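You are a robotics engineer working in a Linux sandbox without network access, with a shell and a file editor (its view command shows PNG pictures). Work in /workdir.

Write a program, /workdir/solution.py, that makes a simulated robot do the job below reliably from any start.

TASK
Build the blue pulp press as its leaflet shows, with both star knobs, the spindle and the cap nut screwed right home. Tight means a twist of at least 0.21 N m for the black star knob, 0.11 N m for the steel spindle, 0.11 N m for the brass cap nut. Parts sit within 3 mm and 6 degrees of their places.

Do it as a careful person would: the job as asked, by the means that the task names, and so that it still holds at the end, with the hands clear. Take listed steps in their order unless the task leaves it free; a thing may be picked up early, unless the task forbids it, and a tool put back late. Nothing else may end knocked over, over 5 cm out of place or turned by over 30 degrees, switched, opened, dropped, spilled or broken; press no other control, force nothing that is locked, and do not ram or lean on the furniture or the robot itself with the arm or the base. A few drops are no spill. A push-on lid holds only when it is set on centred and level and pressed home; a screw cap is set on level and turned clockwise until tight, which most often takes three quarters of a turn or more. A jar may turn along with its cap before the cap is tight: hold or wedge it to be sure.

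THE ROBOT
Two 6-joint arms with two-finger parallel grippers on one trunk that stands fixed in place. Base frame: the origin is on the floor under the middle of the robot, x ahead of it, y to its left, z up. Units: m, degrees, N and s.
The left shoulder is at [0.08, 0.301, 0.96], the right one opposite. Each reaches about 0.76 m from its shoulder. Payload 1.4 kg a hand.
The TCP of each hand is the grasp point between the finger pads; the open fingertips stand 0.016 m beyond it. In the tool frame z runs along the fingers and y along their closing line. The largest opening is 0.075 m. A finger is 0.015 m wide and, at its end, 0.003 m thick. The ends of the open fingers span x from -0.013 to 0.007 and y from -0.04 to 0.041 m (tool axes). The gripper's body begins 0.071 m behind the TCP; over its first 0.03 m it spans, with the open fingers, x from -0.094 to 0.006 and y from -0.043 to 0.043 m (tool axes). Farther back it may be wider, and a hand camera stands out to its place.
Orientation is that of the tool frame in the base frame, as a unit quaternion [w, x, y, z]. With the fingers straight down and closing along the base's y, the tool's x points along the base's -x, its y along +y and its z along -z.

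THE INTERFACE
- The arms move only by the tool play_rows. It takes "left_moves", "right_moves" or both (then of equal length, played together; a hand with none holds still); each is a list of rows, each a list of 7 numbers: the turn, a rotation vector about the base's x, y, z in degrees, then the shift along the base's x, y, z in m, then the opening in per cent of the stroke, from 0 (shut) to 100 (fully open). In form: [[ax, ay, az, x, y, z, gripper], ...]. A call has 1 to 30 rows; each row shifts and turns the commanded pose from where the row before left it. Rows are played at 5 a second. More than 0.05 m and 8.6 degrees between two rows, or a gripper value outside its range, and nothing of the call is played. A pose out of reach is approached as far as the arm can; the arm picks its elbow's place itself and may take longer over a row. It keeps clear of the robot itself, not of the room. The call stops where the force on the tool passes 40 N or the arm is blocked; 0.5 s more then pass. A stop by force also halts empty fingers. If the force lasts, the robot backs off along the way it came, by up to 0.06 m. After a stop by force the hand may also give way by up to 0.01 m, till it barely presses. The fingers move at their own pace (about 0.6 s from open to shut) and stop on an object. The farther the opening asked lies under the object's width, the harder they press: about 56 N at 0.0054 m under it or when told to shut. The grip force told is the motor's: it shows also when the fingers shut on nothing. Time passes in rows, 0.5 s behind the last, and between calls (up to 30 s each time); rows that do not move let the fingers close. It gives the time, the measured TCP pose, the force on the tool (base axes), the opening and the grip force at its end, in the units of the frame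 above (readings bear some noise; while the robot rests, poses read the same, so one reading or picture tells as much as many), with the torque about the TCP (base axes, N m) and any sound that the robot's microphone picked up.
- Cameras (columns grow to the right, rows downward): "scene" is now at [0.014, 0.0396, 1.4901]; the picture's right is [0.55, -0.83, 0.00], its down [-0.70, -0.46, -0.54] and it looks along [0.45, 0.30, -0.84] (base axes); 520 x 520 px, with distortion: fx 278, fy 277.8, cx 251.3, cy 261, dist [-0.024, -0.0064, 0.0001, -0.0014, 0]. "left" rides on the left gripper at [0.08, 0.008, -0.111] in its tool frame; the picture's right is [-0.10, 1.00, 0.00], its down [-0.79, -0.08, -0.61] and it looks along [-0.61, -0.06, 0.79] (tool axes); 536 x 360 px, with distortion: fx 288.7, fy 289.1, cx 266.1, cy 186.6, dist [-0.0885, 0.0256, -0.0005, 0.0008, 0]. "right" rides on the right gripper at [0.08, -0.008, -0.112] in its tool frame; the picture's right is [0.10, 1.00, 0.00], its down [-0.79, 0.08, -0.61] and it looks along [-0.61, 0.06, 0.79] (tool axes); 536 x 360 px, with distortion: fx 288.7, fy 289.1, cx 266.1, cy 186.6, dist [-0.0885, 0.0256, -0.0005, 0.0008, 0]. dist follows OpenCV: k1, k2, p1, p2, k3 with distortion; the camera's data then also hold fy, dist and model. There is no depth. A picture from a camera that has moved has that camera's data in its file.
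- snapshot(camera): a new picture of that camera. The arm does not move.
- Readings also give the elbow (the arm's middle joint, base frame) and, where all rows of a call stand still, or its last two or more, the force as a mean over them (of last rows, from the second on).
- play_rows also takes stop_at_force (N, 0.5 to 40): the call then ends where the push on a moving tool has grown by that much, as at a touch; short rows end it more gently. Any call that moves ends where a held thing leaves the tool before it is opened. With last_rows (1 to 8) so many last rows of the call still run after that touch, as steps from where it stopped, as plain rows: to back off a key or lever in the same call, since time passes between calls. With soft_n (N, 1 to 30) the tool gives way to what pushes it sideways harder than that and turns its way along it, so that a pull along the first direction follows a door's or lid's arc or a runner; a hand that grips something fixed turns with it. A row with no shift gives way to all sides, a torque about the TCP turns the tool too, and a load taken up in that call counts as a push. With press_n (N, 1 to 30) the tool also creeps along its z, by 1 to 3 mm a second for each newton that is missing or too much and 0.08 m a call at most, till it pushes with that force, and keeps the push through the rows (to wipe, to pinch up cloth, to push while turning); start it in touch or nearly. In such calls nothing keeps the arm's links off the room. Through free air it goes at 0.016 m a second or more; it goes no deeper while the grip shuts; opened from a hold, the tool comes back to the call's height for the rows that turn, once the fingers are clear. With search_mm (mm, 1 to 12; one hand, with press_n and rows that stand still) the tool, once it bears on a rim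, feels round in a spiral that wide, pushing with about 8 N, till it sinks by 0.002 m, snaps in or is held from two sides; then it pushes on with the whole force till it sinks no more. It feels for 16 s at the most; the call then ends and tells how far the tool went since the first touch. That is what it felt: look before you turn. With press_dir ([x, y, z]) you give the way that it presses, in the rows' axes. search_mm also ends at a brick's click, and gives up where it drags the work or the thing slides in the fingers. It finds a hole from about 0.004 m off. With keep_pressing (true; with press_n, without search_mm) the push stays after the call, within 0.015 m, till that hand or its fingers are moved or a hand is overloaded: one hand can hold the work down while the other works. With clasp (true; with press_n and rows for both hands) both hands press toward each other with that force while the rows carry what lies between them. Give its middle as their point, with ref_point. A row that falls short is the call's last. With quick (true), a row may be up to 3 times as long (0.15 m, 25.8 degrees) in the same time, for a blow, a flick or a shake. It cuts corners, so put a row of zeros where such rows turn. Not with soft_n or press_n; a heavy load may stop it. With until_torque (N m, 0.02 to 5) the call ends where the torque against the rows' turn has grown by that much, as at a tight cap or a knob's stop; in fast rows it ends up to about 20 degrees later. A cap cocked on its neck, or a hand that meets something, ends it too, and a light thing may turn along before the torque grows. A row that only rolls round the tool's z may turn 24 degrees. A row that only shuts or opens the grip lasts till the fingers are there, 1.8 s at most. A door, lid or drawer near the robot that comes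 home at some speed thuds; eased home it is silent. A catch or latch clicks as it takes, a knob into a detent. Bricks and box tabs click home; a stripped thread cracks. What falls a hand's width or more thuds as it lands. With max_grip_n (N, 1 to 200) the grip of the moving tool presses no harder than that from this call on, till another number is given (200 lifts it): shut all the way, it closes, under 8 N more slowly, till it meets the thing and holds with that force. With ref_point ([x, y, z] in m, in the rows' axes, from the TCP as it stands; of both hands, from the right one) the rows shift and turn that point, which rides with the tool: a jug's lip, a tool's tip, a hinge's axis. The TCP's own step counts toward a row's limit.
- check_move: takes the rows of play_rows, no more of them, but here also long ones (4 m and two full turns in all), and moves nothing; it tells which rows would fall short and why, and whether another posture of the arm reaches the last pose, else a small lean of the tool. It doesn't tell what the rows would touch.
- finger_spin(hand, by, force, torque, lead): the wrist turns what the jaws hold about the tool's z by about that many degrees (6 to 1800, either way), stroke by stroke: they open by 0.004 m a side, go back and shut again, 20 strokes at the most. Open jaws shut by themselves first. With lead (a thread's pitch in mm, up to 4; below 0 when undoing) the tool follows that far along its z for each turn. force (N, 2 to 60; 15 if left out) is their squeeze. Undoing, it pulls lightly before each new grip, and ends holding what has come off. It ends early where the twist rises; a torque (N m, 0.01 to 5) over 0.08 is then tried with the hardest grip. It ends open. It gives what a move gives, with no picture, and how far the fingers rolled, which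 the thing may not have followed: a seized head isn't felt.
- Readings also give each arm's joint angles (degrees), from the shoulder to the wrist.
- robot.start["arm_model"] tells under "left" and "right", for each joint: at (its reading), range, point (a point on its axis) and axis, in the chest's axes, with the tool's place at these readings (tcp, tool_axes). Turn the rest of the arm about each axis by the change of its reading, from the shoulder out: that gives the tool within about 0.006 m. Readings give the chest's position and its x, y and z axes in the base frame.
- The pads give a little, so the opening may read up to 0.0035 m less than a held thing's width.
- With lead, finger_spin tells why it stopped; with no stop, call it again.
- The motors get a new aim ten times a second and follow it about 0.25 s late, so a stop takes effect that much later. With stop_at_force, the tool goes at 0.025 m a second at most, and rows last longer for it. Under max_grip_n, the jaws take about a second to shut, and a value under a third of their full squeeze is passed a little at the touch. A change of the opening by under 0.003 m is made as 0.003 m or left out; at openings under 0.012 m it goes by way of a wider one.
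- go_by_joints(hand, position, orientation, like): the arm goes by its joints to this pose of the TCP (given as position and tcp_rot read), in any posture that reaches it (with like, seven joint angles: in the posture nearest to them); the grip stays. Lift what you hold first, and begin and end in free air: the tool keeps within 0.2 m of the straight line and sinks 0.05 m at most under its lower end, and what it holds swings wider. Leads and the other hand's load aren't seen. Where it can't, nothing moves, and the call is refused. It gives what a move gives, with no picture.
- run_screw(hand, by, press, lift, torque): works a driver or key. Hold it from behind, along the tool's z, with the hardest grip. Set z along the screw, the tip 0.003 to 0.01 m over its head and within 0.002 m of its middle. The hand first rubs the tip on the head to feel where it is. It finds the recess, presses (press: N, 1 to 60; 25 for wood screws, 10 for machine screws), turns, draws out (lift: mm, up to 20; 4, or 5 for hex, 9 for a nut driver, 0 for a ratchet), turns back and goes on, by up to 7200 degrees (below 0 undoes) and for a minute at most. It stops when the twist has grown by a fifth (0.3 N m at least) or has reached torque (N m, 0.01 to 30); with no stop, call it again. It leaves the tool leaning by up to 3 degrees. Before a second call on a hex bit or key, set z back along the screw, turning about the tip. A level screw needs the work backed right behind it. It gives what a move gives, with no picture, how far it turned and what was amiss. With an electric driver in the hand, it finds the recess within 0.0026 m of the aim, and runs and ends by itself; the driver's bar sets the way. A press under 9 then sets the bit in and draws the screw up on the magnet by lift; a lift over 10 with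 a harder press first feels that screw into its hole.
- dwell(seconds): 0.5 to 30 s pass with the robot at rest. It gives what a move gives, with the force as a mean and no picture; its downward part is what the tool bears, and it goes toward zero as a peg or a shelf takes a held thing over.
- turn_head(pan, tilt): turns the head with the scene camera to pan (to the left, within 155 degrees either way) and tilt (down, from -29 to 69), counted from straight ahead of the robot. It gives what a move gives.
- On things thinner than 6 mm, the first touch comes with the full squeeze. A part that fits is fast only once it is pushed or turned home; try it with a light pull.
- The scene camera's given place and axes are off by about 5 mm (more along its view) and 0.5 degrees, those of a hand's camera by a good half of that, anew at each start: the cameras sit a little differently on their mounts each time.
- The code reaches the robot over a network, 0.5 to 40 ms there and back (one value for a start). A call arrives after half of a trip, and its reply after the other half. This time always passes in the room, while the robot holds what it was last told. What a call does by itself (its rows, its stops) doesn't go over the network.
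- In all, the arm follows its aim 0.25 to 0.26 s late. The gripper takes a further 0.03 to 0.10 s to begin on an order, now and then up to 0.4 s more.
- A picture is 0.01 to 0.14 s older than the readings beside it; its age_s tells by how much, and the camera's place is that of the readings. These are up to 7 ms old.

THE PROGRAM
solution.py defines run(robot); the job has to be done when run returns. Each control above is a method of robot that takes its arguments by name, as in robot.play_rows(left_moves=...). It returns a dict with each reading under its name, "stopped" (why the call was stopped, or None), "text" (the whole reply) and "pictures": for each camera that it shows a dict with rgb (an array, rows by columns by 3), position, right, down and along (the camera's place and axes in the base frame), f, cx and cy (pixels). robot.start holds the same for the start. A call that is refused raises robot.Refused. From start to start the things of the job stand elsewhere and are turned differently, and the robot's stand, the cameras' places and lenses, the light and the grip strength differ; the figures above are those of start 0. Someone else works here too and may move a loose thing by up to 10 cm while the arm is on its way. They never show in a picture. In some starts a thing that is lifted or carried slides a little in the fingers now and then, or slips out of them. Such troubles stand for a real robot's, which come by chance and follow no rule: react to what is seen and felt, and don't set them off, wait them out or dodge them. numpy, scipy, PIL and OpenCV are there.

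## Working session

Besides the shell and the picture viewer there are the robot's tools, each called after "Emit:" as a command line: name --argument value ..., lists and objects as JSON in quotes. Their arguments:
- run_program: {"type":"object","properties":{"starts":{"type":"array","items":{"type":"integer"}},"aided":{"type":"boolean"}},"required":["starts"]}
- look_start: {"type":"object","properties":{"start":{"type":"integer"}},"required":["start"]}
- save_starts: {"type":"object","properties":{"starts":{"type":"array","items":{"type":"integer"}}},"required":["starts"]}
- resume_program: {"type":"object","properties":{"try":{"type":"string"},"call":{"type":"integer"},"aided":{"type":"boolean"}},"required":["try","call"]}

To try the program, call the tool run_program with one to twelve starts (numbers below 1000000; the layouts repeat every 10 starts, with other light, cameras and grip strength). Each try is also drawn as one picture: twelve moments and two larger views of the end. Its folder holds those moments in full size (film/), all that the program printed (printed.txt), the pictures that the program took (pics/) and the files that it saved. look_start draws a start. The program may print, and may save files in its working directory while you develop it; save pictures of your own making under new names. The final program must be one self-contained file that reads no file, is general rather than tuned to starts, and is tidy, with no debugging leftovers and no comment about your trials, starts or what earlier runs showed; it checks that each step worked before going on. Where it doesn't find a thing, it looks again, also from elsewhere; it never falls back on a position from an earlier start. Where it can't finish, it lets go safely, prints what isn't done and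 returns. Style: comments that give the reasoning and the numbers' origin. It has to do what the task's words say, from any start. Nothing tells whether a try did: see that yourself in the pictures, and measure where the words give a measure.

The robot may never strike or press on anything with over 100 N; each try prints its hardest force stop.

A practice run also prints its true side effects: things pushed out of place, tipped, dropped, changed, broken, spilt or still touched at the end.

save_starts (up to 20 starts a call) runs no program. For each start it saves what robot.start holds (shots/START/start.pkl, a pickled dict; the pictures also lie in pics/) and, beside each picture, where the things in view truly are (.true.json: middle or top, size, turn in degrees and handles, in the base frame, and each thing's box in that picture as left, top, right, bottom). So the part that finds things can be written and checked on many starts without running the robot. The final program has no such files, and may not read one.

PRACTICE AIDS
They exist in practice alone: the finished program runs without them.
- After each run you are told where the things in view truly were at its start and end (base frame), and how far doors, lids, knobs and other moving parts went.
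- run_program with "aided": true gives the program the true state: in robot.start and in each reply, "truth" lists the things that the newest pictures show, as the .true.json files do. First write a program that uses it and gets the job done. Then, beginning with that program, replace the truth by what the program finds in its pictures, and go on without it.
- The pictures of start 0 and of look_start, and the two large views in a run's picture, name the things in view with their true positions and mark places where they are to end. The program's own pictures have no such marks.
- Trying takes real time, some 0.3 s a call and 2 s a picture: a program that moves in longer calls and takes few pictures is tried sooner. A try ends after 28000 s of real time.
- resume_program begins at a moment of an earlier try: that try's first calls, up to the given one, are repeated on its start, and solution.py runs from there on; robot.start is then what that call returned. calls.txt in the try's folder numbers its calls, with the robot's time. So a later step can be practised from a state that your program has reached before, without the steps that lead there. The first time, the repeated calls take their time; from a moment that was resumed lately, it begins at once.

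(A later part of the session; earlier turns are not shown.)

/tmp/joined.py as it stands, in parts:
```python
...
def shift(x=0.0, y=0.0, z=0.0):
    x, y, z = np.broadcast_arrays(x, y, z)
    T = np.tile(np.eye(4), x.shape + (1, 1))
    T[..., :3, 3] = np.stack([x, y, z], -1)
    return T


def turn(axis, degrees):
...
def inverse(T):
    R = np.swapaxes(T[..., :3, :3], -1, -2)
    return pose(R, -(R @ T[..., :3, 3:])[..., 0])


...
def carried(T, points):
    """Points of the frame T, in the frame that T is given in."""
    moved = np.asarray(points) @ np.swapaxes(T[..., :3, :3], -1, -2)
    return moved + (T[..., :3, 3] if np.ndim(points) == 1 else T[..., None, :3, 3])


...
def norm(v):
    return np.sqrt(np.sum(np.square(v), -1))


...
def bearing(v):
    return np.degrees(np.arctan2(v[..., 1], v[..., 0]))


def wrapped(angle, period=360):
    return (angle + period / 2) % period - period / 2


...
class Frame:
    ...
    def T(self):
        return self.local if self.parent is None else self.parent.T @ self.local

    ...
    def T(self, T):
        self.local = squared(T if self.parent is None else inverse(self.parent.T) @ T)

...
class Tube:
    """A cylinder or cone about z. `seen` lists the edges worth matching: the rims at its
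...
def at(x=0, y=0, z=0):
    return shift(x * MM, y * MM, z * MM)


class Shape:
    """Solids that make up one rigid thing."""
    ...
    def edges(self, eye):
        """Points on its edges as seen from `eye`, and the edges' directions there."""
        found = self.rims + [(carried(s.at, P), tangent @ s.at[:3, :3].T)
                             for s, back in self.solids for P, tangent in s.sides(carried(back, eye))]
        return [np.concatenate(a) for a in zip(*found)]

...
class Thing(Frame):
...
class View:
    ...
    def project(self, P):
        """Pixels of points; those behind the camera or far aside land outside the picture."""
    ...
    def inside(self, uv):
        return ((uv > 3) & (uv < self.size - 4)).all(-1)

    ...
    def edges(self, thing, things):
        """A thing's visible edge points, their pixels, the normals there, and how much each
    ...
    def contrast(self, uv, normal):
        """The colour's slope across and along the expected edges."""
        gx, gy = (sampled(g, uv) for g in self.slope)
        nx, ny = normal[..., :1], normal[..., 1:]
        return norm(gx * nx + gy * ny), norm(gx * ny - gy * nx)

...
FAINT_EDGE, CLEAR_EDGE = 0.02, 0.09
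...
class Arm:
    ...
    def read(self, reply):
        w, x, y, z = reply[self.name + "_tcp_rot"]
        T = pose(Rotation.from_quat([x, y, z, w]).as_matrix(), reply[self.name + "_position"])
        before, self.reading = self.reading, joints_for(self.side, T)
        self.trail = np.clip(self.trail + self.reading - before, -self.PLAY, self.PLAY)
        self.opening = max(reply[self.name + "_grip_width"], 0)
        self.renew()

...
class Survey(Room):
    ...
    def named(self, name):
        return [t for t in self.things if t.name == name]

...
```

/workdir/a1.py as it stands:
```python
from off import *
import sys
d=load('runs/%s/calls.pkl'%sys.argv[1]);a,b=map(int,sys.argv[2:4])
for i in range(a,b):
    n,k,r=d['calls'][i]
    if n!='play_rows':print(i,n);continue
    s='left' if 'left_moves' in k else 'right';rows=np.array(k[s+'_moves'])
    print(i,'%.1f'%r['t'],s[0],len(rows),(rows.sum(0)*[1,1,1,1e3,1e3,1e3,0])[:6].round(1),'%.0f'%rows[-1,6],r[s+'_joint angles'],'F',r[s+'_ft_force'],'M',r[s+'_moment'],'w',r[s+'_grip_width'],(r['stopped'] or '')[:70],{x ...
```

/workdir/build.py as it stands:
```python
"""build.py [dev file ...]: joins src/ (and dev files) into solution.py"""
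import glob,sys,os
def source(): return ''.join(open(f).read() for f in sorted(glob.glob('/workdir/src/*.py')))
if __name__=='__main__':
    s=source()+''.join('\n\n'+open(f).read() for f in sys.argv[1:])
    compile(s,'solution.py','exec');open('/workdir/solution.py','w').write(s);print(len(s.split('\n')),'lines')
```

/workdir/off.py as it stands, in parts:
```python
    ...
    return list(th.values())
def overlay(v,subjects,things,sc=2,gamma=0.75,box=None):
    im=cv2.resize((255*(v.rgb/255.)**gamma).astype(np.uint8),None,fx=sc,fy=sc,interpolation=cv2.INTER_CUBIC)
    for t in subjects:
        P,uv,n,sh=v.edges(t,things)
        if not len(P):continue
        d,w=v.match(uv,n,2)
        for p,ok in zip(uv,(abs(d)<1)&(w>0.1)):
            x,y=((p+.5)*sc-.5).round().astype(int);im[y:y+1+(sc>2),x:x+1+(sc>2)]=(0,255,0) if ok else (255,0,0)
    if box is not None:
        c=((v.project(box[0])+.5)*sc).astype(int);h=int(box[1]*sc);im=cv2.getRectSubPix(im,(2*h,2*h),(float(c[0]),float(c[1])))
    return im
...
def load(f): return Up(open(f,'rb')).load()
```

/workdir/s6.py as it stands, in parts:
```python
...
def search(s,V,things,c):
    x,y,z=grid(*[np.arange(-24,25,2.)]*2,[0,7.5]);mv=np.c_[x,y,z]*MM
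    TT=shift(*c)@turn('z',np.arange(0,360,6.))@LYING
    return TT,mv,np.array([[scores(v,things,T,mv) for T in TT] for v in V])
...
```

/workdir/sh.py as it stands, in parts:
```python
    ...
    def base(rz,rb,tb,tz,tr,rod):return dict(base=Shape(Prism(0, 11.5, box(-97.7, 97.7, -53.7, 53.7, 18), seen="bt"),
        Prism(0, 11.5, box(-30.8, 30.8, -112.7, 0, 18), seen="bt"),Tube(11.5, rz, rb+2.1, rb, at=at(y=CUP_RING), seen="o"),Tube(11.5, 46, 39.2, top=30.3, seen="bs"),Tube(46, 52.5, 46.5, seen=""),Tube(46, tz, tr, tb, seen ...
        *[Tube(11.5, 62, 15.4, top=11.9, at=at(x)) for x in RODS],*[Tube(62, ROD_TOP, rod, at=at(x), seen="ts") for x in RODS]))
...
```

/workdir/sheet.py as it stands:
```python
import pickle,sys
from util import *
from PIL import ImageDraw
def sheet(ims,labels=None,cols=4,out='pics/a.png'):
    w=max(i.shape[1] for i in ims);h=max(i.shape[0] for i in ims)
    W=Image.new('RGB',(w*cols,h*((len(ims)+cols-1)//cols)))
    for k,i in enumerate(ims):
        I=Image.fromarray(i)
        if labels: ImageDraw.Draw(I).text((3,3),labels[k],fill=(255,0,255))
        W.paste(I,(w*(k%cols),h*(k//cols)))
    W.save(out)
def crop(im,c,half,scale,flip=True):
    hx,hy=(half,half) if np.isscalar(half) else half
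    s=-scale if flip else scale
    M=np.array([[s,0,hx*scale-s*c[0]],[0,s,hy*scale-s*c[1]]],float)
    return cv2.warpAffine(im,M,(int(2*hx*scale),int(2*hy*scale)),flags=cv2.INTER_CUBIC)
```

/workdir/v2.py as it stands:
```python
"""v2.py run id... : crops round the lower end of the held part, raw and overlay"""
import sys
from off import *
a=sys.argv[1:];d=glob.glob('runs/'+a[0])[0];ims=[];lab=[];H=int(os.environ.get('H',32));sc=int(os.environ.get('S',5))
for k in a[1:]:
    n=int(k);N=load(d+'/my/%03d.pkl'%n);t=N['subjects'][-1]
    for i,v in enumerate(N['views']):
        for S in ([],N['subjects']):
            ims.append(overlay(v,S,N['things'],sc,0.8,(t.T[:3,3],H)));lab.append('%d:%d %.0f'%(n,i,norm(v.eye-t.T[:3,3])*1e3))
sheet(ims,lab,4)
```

View /workdir/pics/a.png

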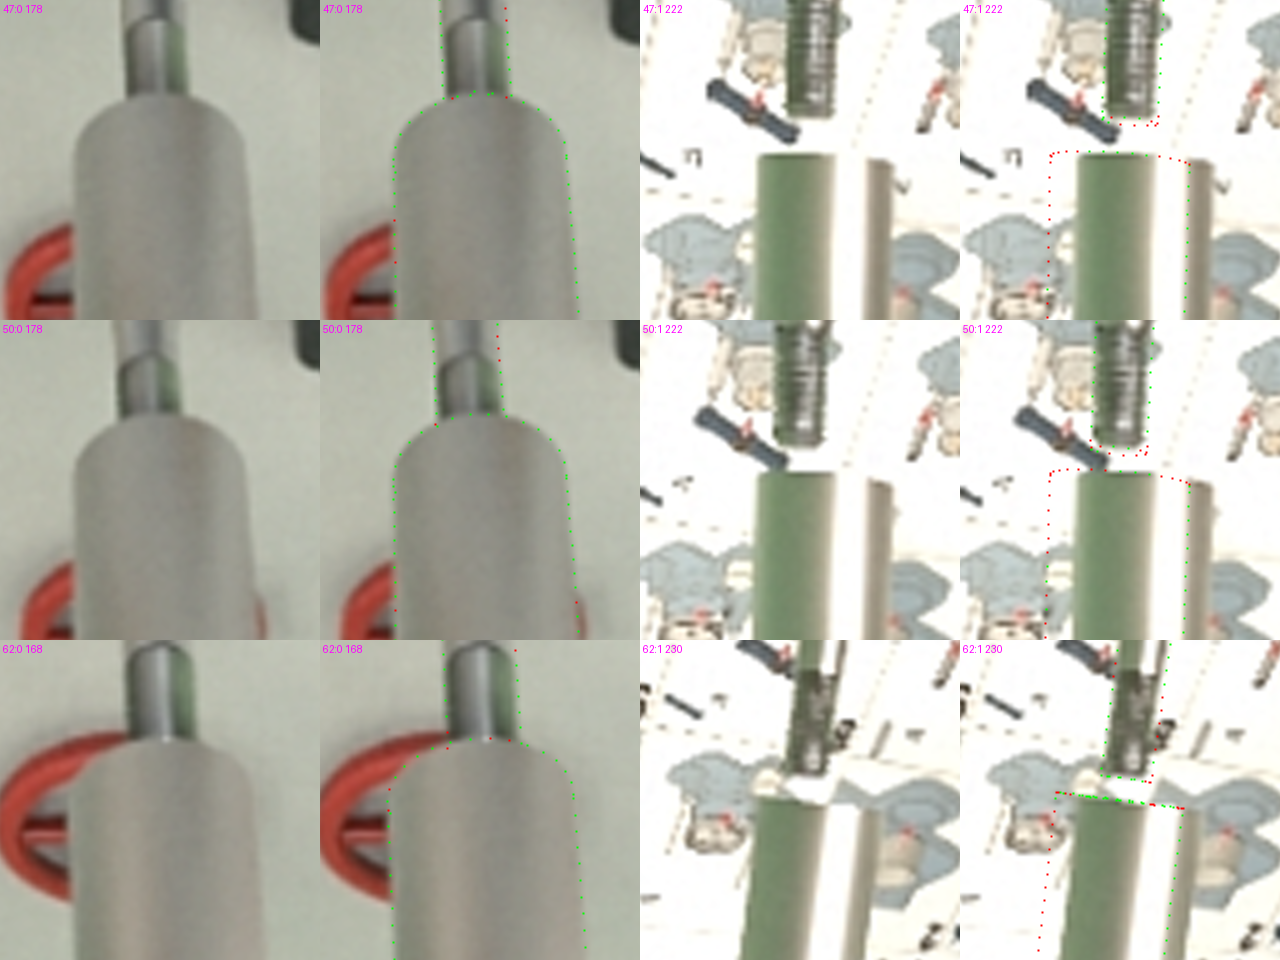

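```bash
cd /workdir && sed -i 's/(t.T\[:3,3\],H)/(carried(t.T,np.array(eval(os.environ.get("P","0,0,0")))*MM),H)/' v2.py && P=0,-58,7 H=40 S=4 python3 v2.py 020_start34 14 18 31 && cp pics/a.png pics/b.png &&  P=0,-58,7 H=40 S=4 python3 v2.py 020_start38 15 19 29
```

```text
(no output)
```

View /workdir/pics/b.png

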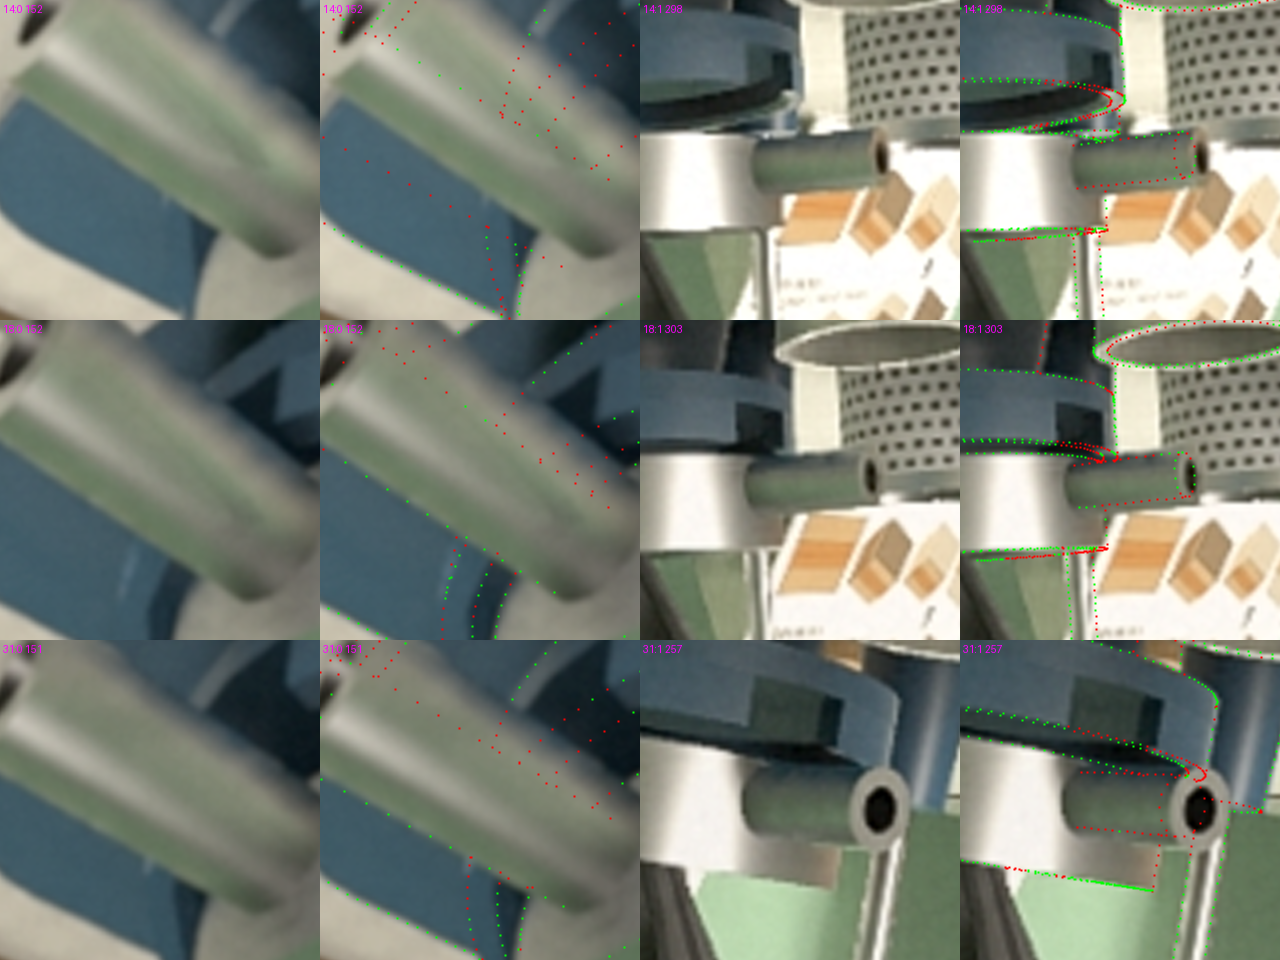

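```bash
cd /workdir && cat > m8.py <<'EOF'
from off import *
import re
D=[]
for s in range(30,40):
    L=open('runs/020_start%d/dev.txt'%s).read().split('\n')
    for i,l in enumerate(L):
        if 'set dish' in l and 'truth' in L[i+1]:
            n=int(re.search(r'#(\d+)',L[i-1]).group(1));N=load('runs/020_start%d/my/%03d.pkl'%(s,n))
            tr={t['name'].split()[-1]:t for t in N['truth']}
            d=N['subjects'][-1];b=[t for t in N['things'] if t.name=='base'][0]
            spin=bearing((inverse(b.T)@d.T)[:3,0]);yb=[t for t in load('runs/020_start%d/log.pkl'%s)['truth'] if t['name'].endswith('base')][0]['yaw']
            print(s,n,round(spin,1),tr['dish']['yaw']-yb);D.append((N,d,tr['dish']['yaw']-yb-spin))
def score(r,z,L,bore,tilt=0,part='st'):
    sh=Shape(Tube(0,21.6,46,43,seen=''),Tube(45,L,r,bore,at=at(z=z)@turn('x',90+tilt),seen=part));tot=0;sp=[]
    for N,d,ds in D:
        best=[]
        for a in np.arange(-1.2,1.3,0.4):
            t=Thing('x',sh,d.T@turn('z',ds+a));m=0
            for v in N['views']:
                P,uv,n,share=v.edges(t,[x for x in N['things'] if x is not d]+[t])
                if len(P): a_,b_=v.contrast(uv[None],n[None]);m+=np.clip(a_-b_,0,CLEAR_EDGE)[0]@share
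            best.append(m)
        tot+=max(best)
    return tot
for z in (6,6.6,7.3,8,8.7,9.4): print(z,[round(score(r,z,74.4,0,part='s'),1) for r in (4.5,5,5.5,6,6.5,7)])
EOF
python3 m8.py
```

```text
30 52 -1.1 -4.0
31 31 -0.4 2.0
32 21 -0.1 1.0
33 18 -1.0 1.0
34 36 -1.1 -3.0
35 22 0.1 2.0
36 17 0.3 -2.0
37 22 0.1 -2.0
38 31 -0.2 -2.0
39 15 0.3 -2.0
6 [np.float64(21.3), np.float64(21.9), np.float64(21.8), np.float64(21.4), np.float64(20.2), np.float64(21.0)]
6.6 [np.float64(20.6), np.float64(21.9), np.float64(22.4), np.float64(20.8), np.float64(22.7), np.float64(22.3)]
7.3 [np.float64(21.1), np.float64(20.9), np.float64(20.2), np.float64(22.9), np.float64(22.8), np.float64(23.0)]
8 [np.float64(20.4), np.float64(20.5), np.float64(21.1), np.float64(22.2), np.float64(23.7), np.float64(23.1)]
8.7 [np.float64(21.7), np.float64(19.7), np.float64(20.2), np.float64(22.9), np.float64(22.4), np.float64(19.9)]
9.4 [np.float64(21.3), np.float64(20.0), np.float64(20.4), np.float64(20.0), np.float64(18.7), np.float64(18.0)]
```

```bash
cd /workdir && cat > m9.py <<'EOF'
from off import *
import re
ims=[];lab=[]
sh=Shape(Tube(0,21.6,46,43,seen='btos'),Tube(45,74.4,6.5,3.5,at=at(z=8)@turn('x',90),seen='sto'))
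for s,n,ds in ((30,52,-2.9),(31,31,2.4),(33,18,2),(34,36,-1.9),(35,22,1.9),(36,17,-2.3),(38,31,-1.8),(39,15,-2.3)):
    N=load('runs/020_start%d/my/%03d.pkl'%(s,n));d=N['subjects'][-1];t=Thing('x',sh,d.T@turn('z',ds))
    for i,v in enumerate(N['views']):
        c=carried(t.T,np.array([0,-.06,.008]))
        if v.inside(v.project(c)):
            dist=norm(v.eye-c);H=int(30*.2/dist);ims.append(cv2.resize(overlay(v,[t],[x for x in N['things'] if x is not d]+[t],5,.8,(c,H)),(300,300),interpolation=cv2.INTER_AREA));lab.append('%d:%d %.0f'%(s,i,dist*1e3))
sheet(ims,lab,5)
EOF
python3 m9.py
```

```text
(no output)
```

View /workdir/pics/a.png

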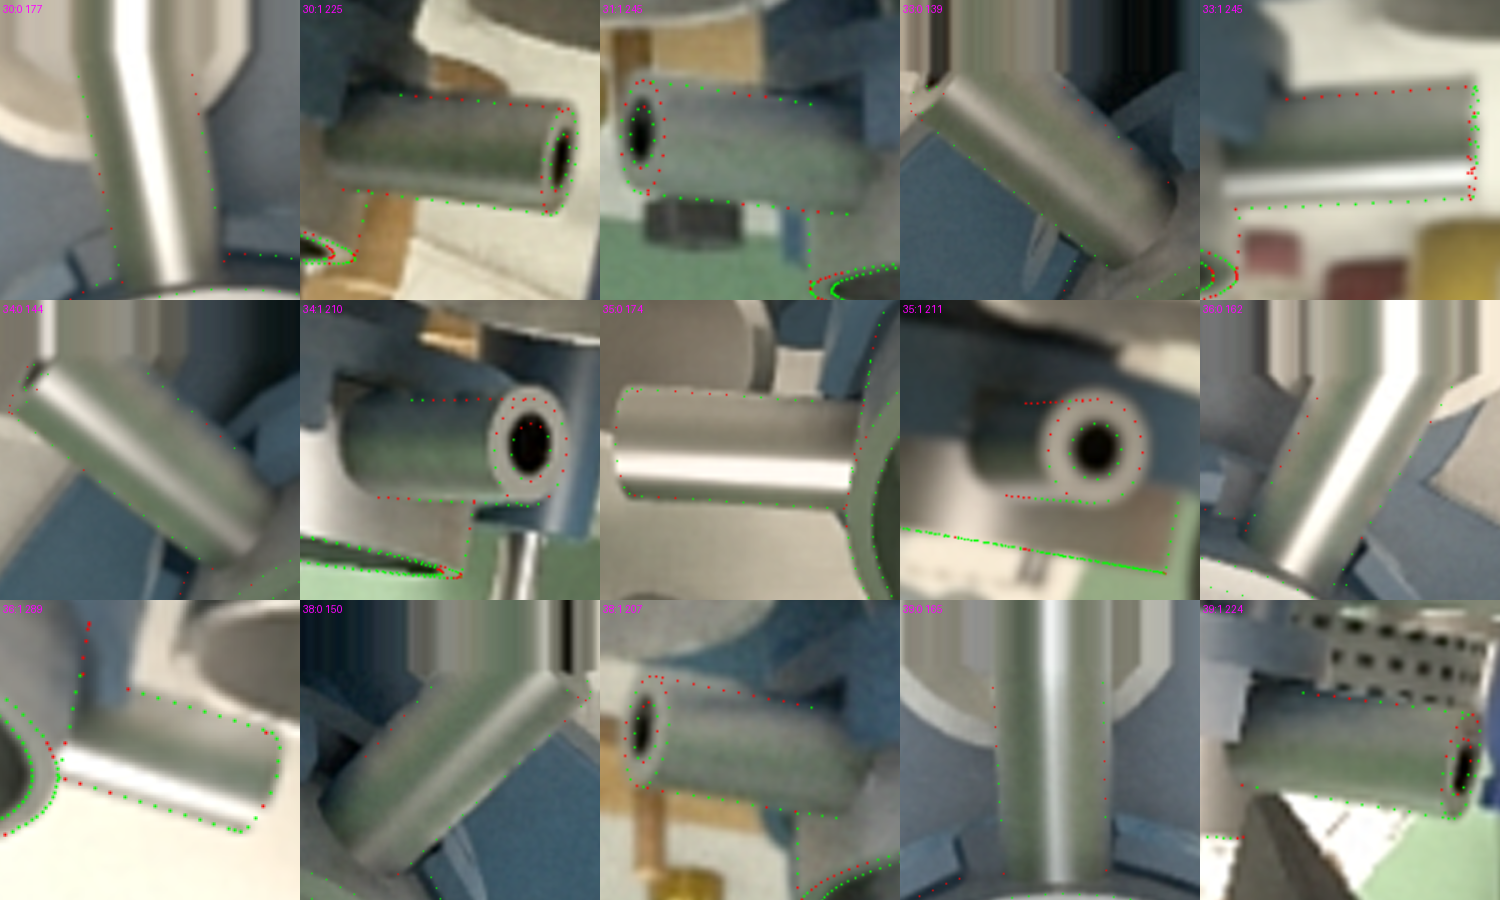

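```bash
cd /workdir && python3 a1.py 020_start35 486 497 | cut -c1-220; grep -A8 "checkpoint yoke" runs/020_start35/dev.txt | cut -c1-120; python3 a1.py 020_start38 682 688 | cut -c1-220;  python3 a1.py 020_start30 238 243 | cut -c1-220; for s in 30 31 32 33 34 35 36 37 38 39; do python3 - <<EOF
from off import *
d=load('runs/020_start$s/log.pkl');s=d['s'];T=d['truth'];b=[t for t in T if t['name'].endswith('base')][-1];t=[t for t in T if t['name'].endswith('spindle')][-1]
TB=shift(*b['centre'][:2],.74)@turn('z',b['yaw']+0.)@at(y=29.5);P=s.base.T@inverse(TB)@shift(*t['centre'])@turn('z',t.get('yaw',0)+0.)@turn('y',-t['tilt'])@at(z=-43)
sp=s.named('spindle')[0];print($s,'err',((carried(sp.T,[0,0,.045])-carried(P,[0,0,.045]))*1e3).round(1),'ang',round(wrapped(bearing(sp.T[:3,2])-bearing(P[:3,2]))),t['tilt'],[l.split()[-1] for l in open('runs/020_start$s/dev.txt').read().split('checkpoint')[0].split('\n') if 'spindle #' in l])
EOF
done
```

```text
486 847.2 r 3 [ 0.7 -2.4  0.1  8.5  3.1 17. ] 67 [16.4, 33.0, 0.0, 125.9, -6.6, 125.8, 49.9] F [0.3, -0.4, -2.3] M [0.0, -0.03, -0.05] w 0.0502  
487 847.9 r 1 [-0.3  1.2  0.1 -3.9 -1.2 -7.7] 67 [16.5, 33.0, 0.0, 125.9, -6.6, 125.8, 49.9] F [-0.6, -0.4, -0.8] M [-0.02, 0.01, -0.03] w 0.0502  
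488 849.8 r 1 [0. 0. 0. 0. 0. 0.] 0 [16.5, 33.0, 0.0, 125.9, -6.6, 125.8, 49.9] F [-0.4, 0.2, -0.3] M [-0.01, -0.04, -0.04] w 0.0319  {'max_grip_n': 20}
489 852.3 r 10 [ 0.4 -1.7 -0.   6.7  2.1 64.5] 0 [16.5, 23.9, 0.0, 123.8, 4.1, 125.8, 49.9] F [0.8, -0.1, -2.9] M [0.04, -0.06, -0.02] w 0.0319  
490 snapshot
491 855.2 r 7 [  0.2  -0.3   0.6  10.9 -34.5  73.2] 0 [10.8, 14.3, 0.0, 117.4, 15.5, 122.6, 43.5] F [0.8, 1.1, -2.3] M [-0.03, -0.07, -0.08] w 0.0169 stopped in row 7 (right hand): the held thing left the tool; the comma
492 snapshot
493 snapshot
494 snapshot
495 snapshot
496 snapshot
== checkpoint yoke 474 t 821.3 wall 1343 cpu 123 MB 391
[474] plan knob 0.90 1 45 22.50 150.00 True
[479] eye #67 0.52
[481] eye #68 0.71
   trim [[-1.6,-1.0,0.6]] rot [-0.5 -0.4 -0. ]
   trim [[-0.2,-0.5,-3.0 -0.5,-0.7,-2.8 -0.8,-0.3,-2.1 1.3,0.3,1.6 1.1,0.2,1.1]] rot [-0.5 -0.3  0.5]
[489] grip [ 0.5  0.3 -0.5 -1.  -0.2 -0.6] 0.0319
[491] hold #69 0.77 inhand [-1.5 -0.1  7.9] 45.90
   ! play_rows stopped in row 7 (right hand): the held thing left the tool; the commanded pose is now the measured one [
682 1208.0 r 1 [-1.1 -0.7  1.1  0.  -1.7 11. ] 61 [16.1, 38.2, 0.0, 78.0, 20.4, 43.1, -36.1] F [-4.8, -0.6, -0.7] M [-0.01, -0.03, -0.03] w 0.0456  
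683 1209.8 r 1 [0. 0. 0. 0. 0. 0.] 0 [16.1, 38.2, 0.0, 77.9, 21.0, 43.4, -36.9] F [-4.7, -2.0, 0.4] M [0.0, -0.12, -0.09] w 0.0314  {'max_grip_n': 15}
684 1213.8 r 23 [  -3.1   -0.9 -109.6   -3.    10.4  -28.4] 0 [32.0, 28.0, 0.0, 104.0, -17.4, 107.2, 11.8] F [-0.3, 0.3, 1.0] M [-0.05, 0.02, 0.02] w 0.0007 stopped in row 12 (right hand): the held thing left the tool; t
685 1214.7 r 1 [0. 0. 0. 0. 0. 0.] 61 [32.0, 28.0, 0.0, 104.0, -17.5, 107.2, 11.8] F [0.8, 0.3, -0.5] M [-0.02, 0.02, 0.02] w 0.0461  {'max_grip_n': 200}
686 1218.1 r 14 [  0.2   3.   53.2  -1.2 -23.9 -22.8] 61 [15.1, 35.2, 0.0, 92.4, -0.5, 45.2, -23.0] F [-6.0, -0.9, -0.8] M [0.01, -0.04, -0.1] w 0.0461  
687 1219.0 r 2 [0. 0. 0. 0. 0. 0.] 61 [15.1, 35.2, 0.0, 92.4, -0.5, 45.1, -23.1] F [-6.4, -0.1, 0.1] M [-0.01, -0.05, -0.1] w 0.0461  
238 523.8 l 3 [-0.1  1.6 -1.9 -0.9  6.2  1.6] 84 [-71.0, 12.8, 0.0, 142.6, 16.3, 97.5, 60.2] F [-1.7, -0.8, -1.0] M [0.03, -0.05, 0.06] w 0.063  
239 524.7 l 1 [ 1.  -3.1 -1.5 -8.9 16.5  2.2] 84 [-74.6, 12.8, 0.0, 141.5, 15.6, 96.3, 55.1] F [0.7, -2.9, 0.9] M [-0.02, 0.11, 0.07] w 0.063  
240 527.6 l 1 [0. 0. 0. 0. 0. 0.] 0 [-74.7, 12.8, 0.0, 141.3, 15.5, 95.9, 54.4] F [0.9, -0.2, -0.8] M [-0.01, 0.01, 0.0] w 0.0211 stopped in row 1 (left hand): the held thing left the tool; the comman {'max_grip_n': 12}
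241 528.8 l 1 [0. 0. 0. 0. 0. 0.] 44 [-74.6, 12.8, 0.0, 141.3, 15.5, 95.9, 54.4] F [0.2, -0.6, -0.2] M [-0.01, 0.0, -0.01] w 0.033  {'max_grip_n': 200}
242 531.8 l 12 [ 3.5 -0.9  0.1 14.  10.6 55.6] 44 [-72.7, 4.0, 0.0, 137.2, 26.4, 96.0, 56.1] F [-0.3, 1.2, -2.6] M [0.0, -0.02, -0.08] w 0.033  
30 err [ 0.8  1.5 -0.5] ang 0 90 ['3.01', '5.39', '4.55', '27.25', '9.48', '0.0000', '2.78', '7.55']
31 err [ 1.9  0.4 -0.5] ang 0 90 ['19.83', '4.62', '9.50', '6.01', '1.51', '9.02']
32 err [-132.9 -117.3    0.5] ang -135 90 ['2.92', '3.89', '0.95', '11.67']
33 err [165.8 381.8  -7.5] ang -33 90 ['8.66', '16.64', '2.12', '13.63', '4.86', '9.02']
34 err [ 3.   0.6 -0.5] ang -2 90 ['30.68', '13.59', '6.21', '18.47']
35 err [ 2.4 -2.2 -0.5] ang 0 90 ['21.66', '15.13', '2.52', '10.60']
36 err [-0.9 -0.4 -0.5] ang -87 90 ['29.45', '3.43', '8.28', '8.01']
37 err [ 1.4 -1.6 -0.5] ang -1 90 ['7.24', '5.76', '2.83', '4.92', '-1.23', '29.87', '12.93', '1.51', '10.72', '4.62']
38 err [-47.  -59.3  -0.5] ang 11 90 ['3.32', '24.35', '11.09', '2.90', '12.81']
39 err [56.7 34.4  0.5] ang 142 90 ['2.80', '8.45', '8.97']
```

```bash
cd /workdir && ls && wc -l src/*.py dev/*.py
```

```text
F.pkl
G.pkl
a1.py
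a2.py
a3.py
a4.py
build.py
c1.py
c2.py
c3.py
c4.py
c5.py
cams.pkl
cams2.pkl
cl.py
d1.py
d2.py
d3.py
d4.py
d5.py
d6.py
d7.py
d8.py
d9.py
dev
e.py
ed.py
exp
kin.py
lay.py
lay2.py
lays.pkl
m1.py
m2.py
m3.py
m4.py
m5.py
m6.py
m7.py
m8.py
m9.py
mk_lay.py
mock.py
off.py
old
p1.py
p2.py
p3.py
pics
plot.py
r1.py
resume.txt
rk.py
runs
s1.py
s2.py
s3.py
s4.py
s5.py
s6.py
s7.py
s8.py
sh.py
sh2.py
sheet.py
shots
solution.py
sp.pkl
sp2.pkl
src
start0
util.py
v.py
v2.py
   342 src/10_shapes.py
    88 src/20_parts.py
   140 src/30_kinematics.py
   173 src/40_vision.py
   192 src/45_search.py
   217 src/50_arm.py
   166 src/60_room.py
   325 src/70_survey.py
   157 src/75_planning.py
   245 src/80_handling.py
    55 src/85_screwing.py
    98 src/90_run.py
   103 dev/log.py
    28 dev/t_go.py
    41 dev/t_knob.py
    26 dev/t_settle.py
    19 dev/t_survey.py
  2415 total
```

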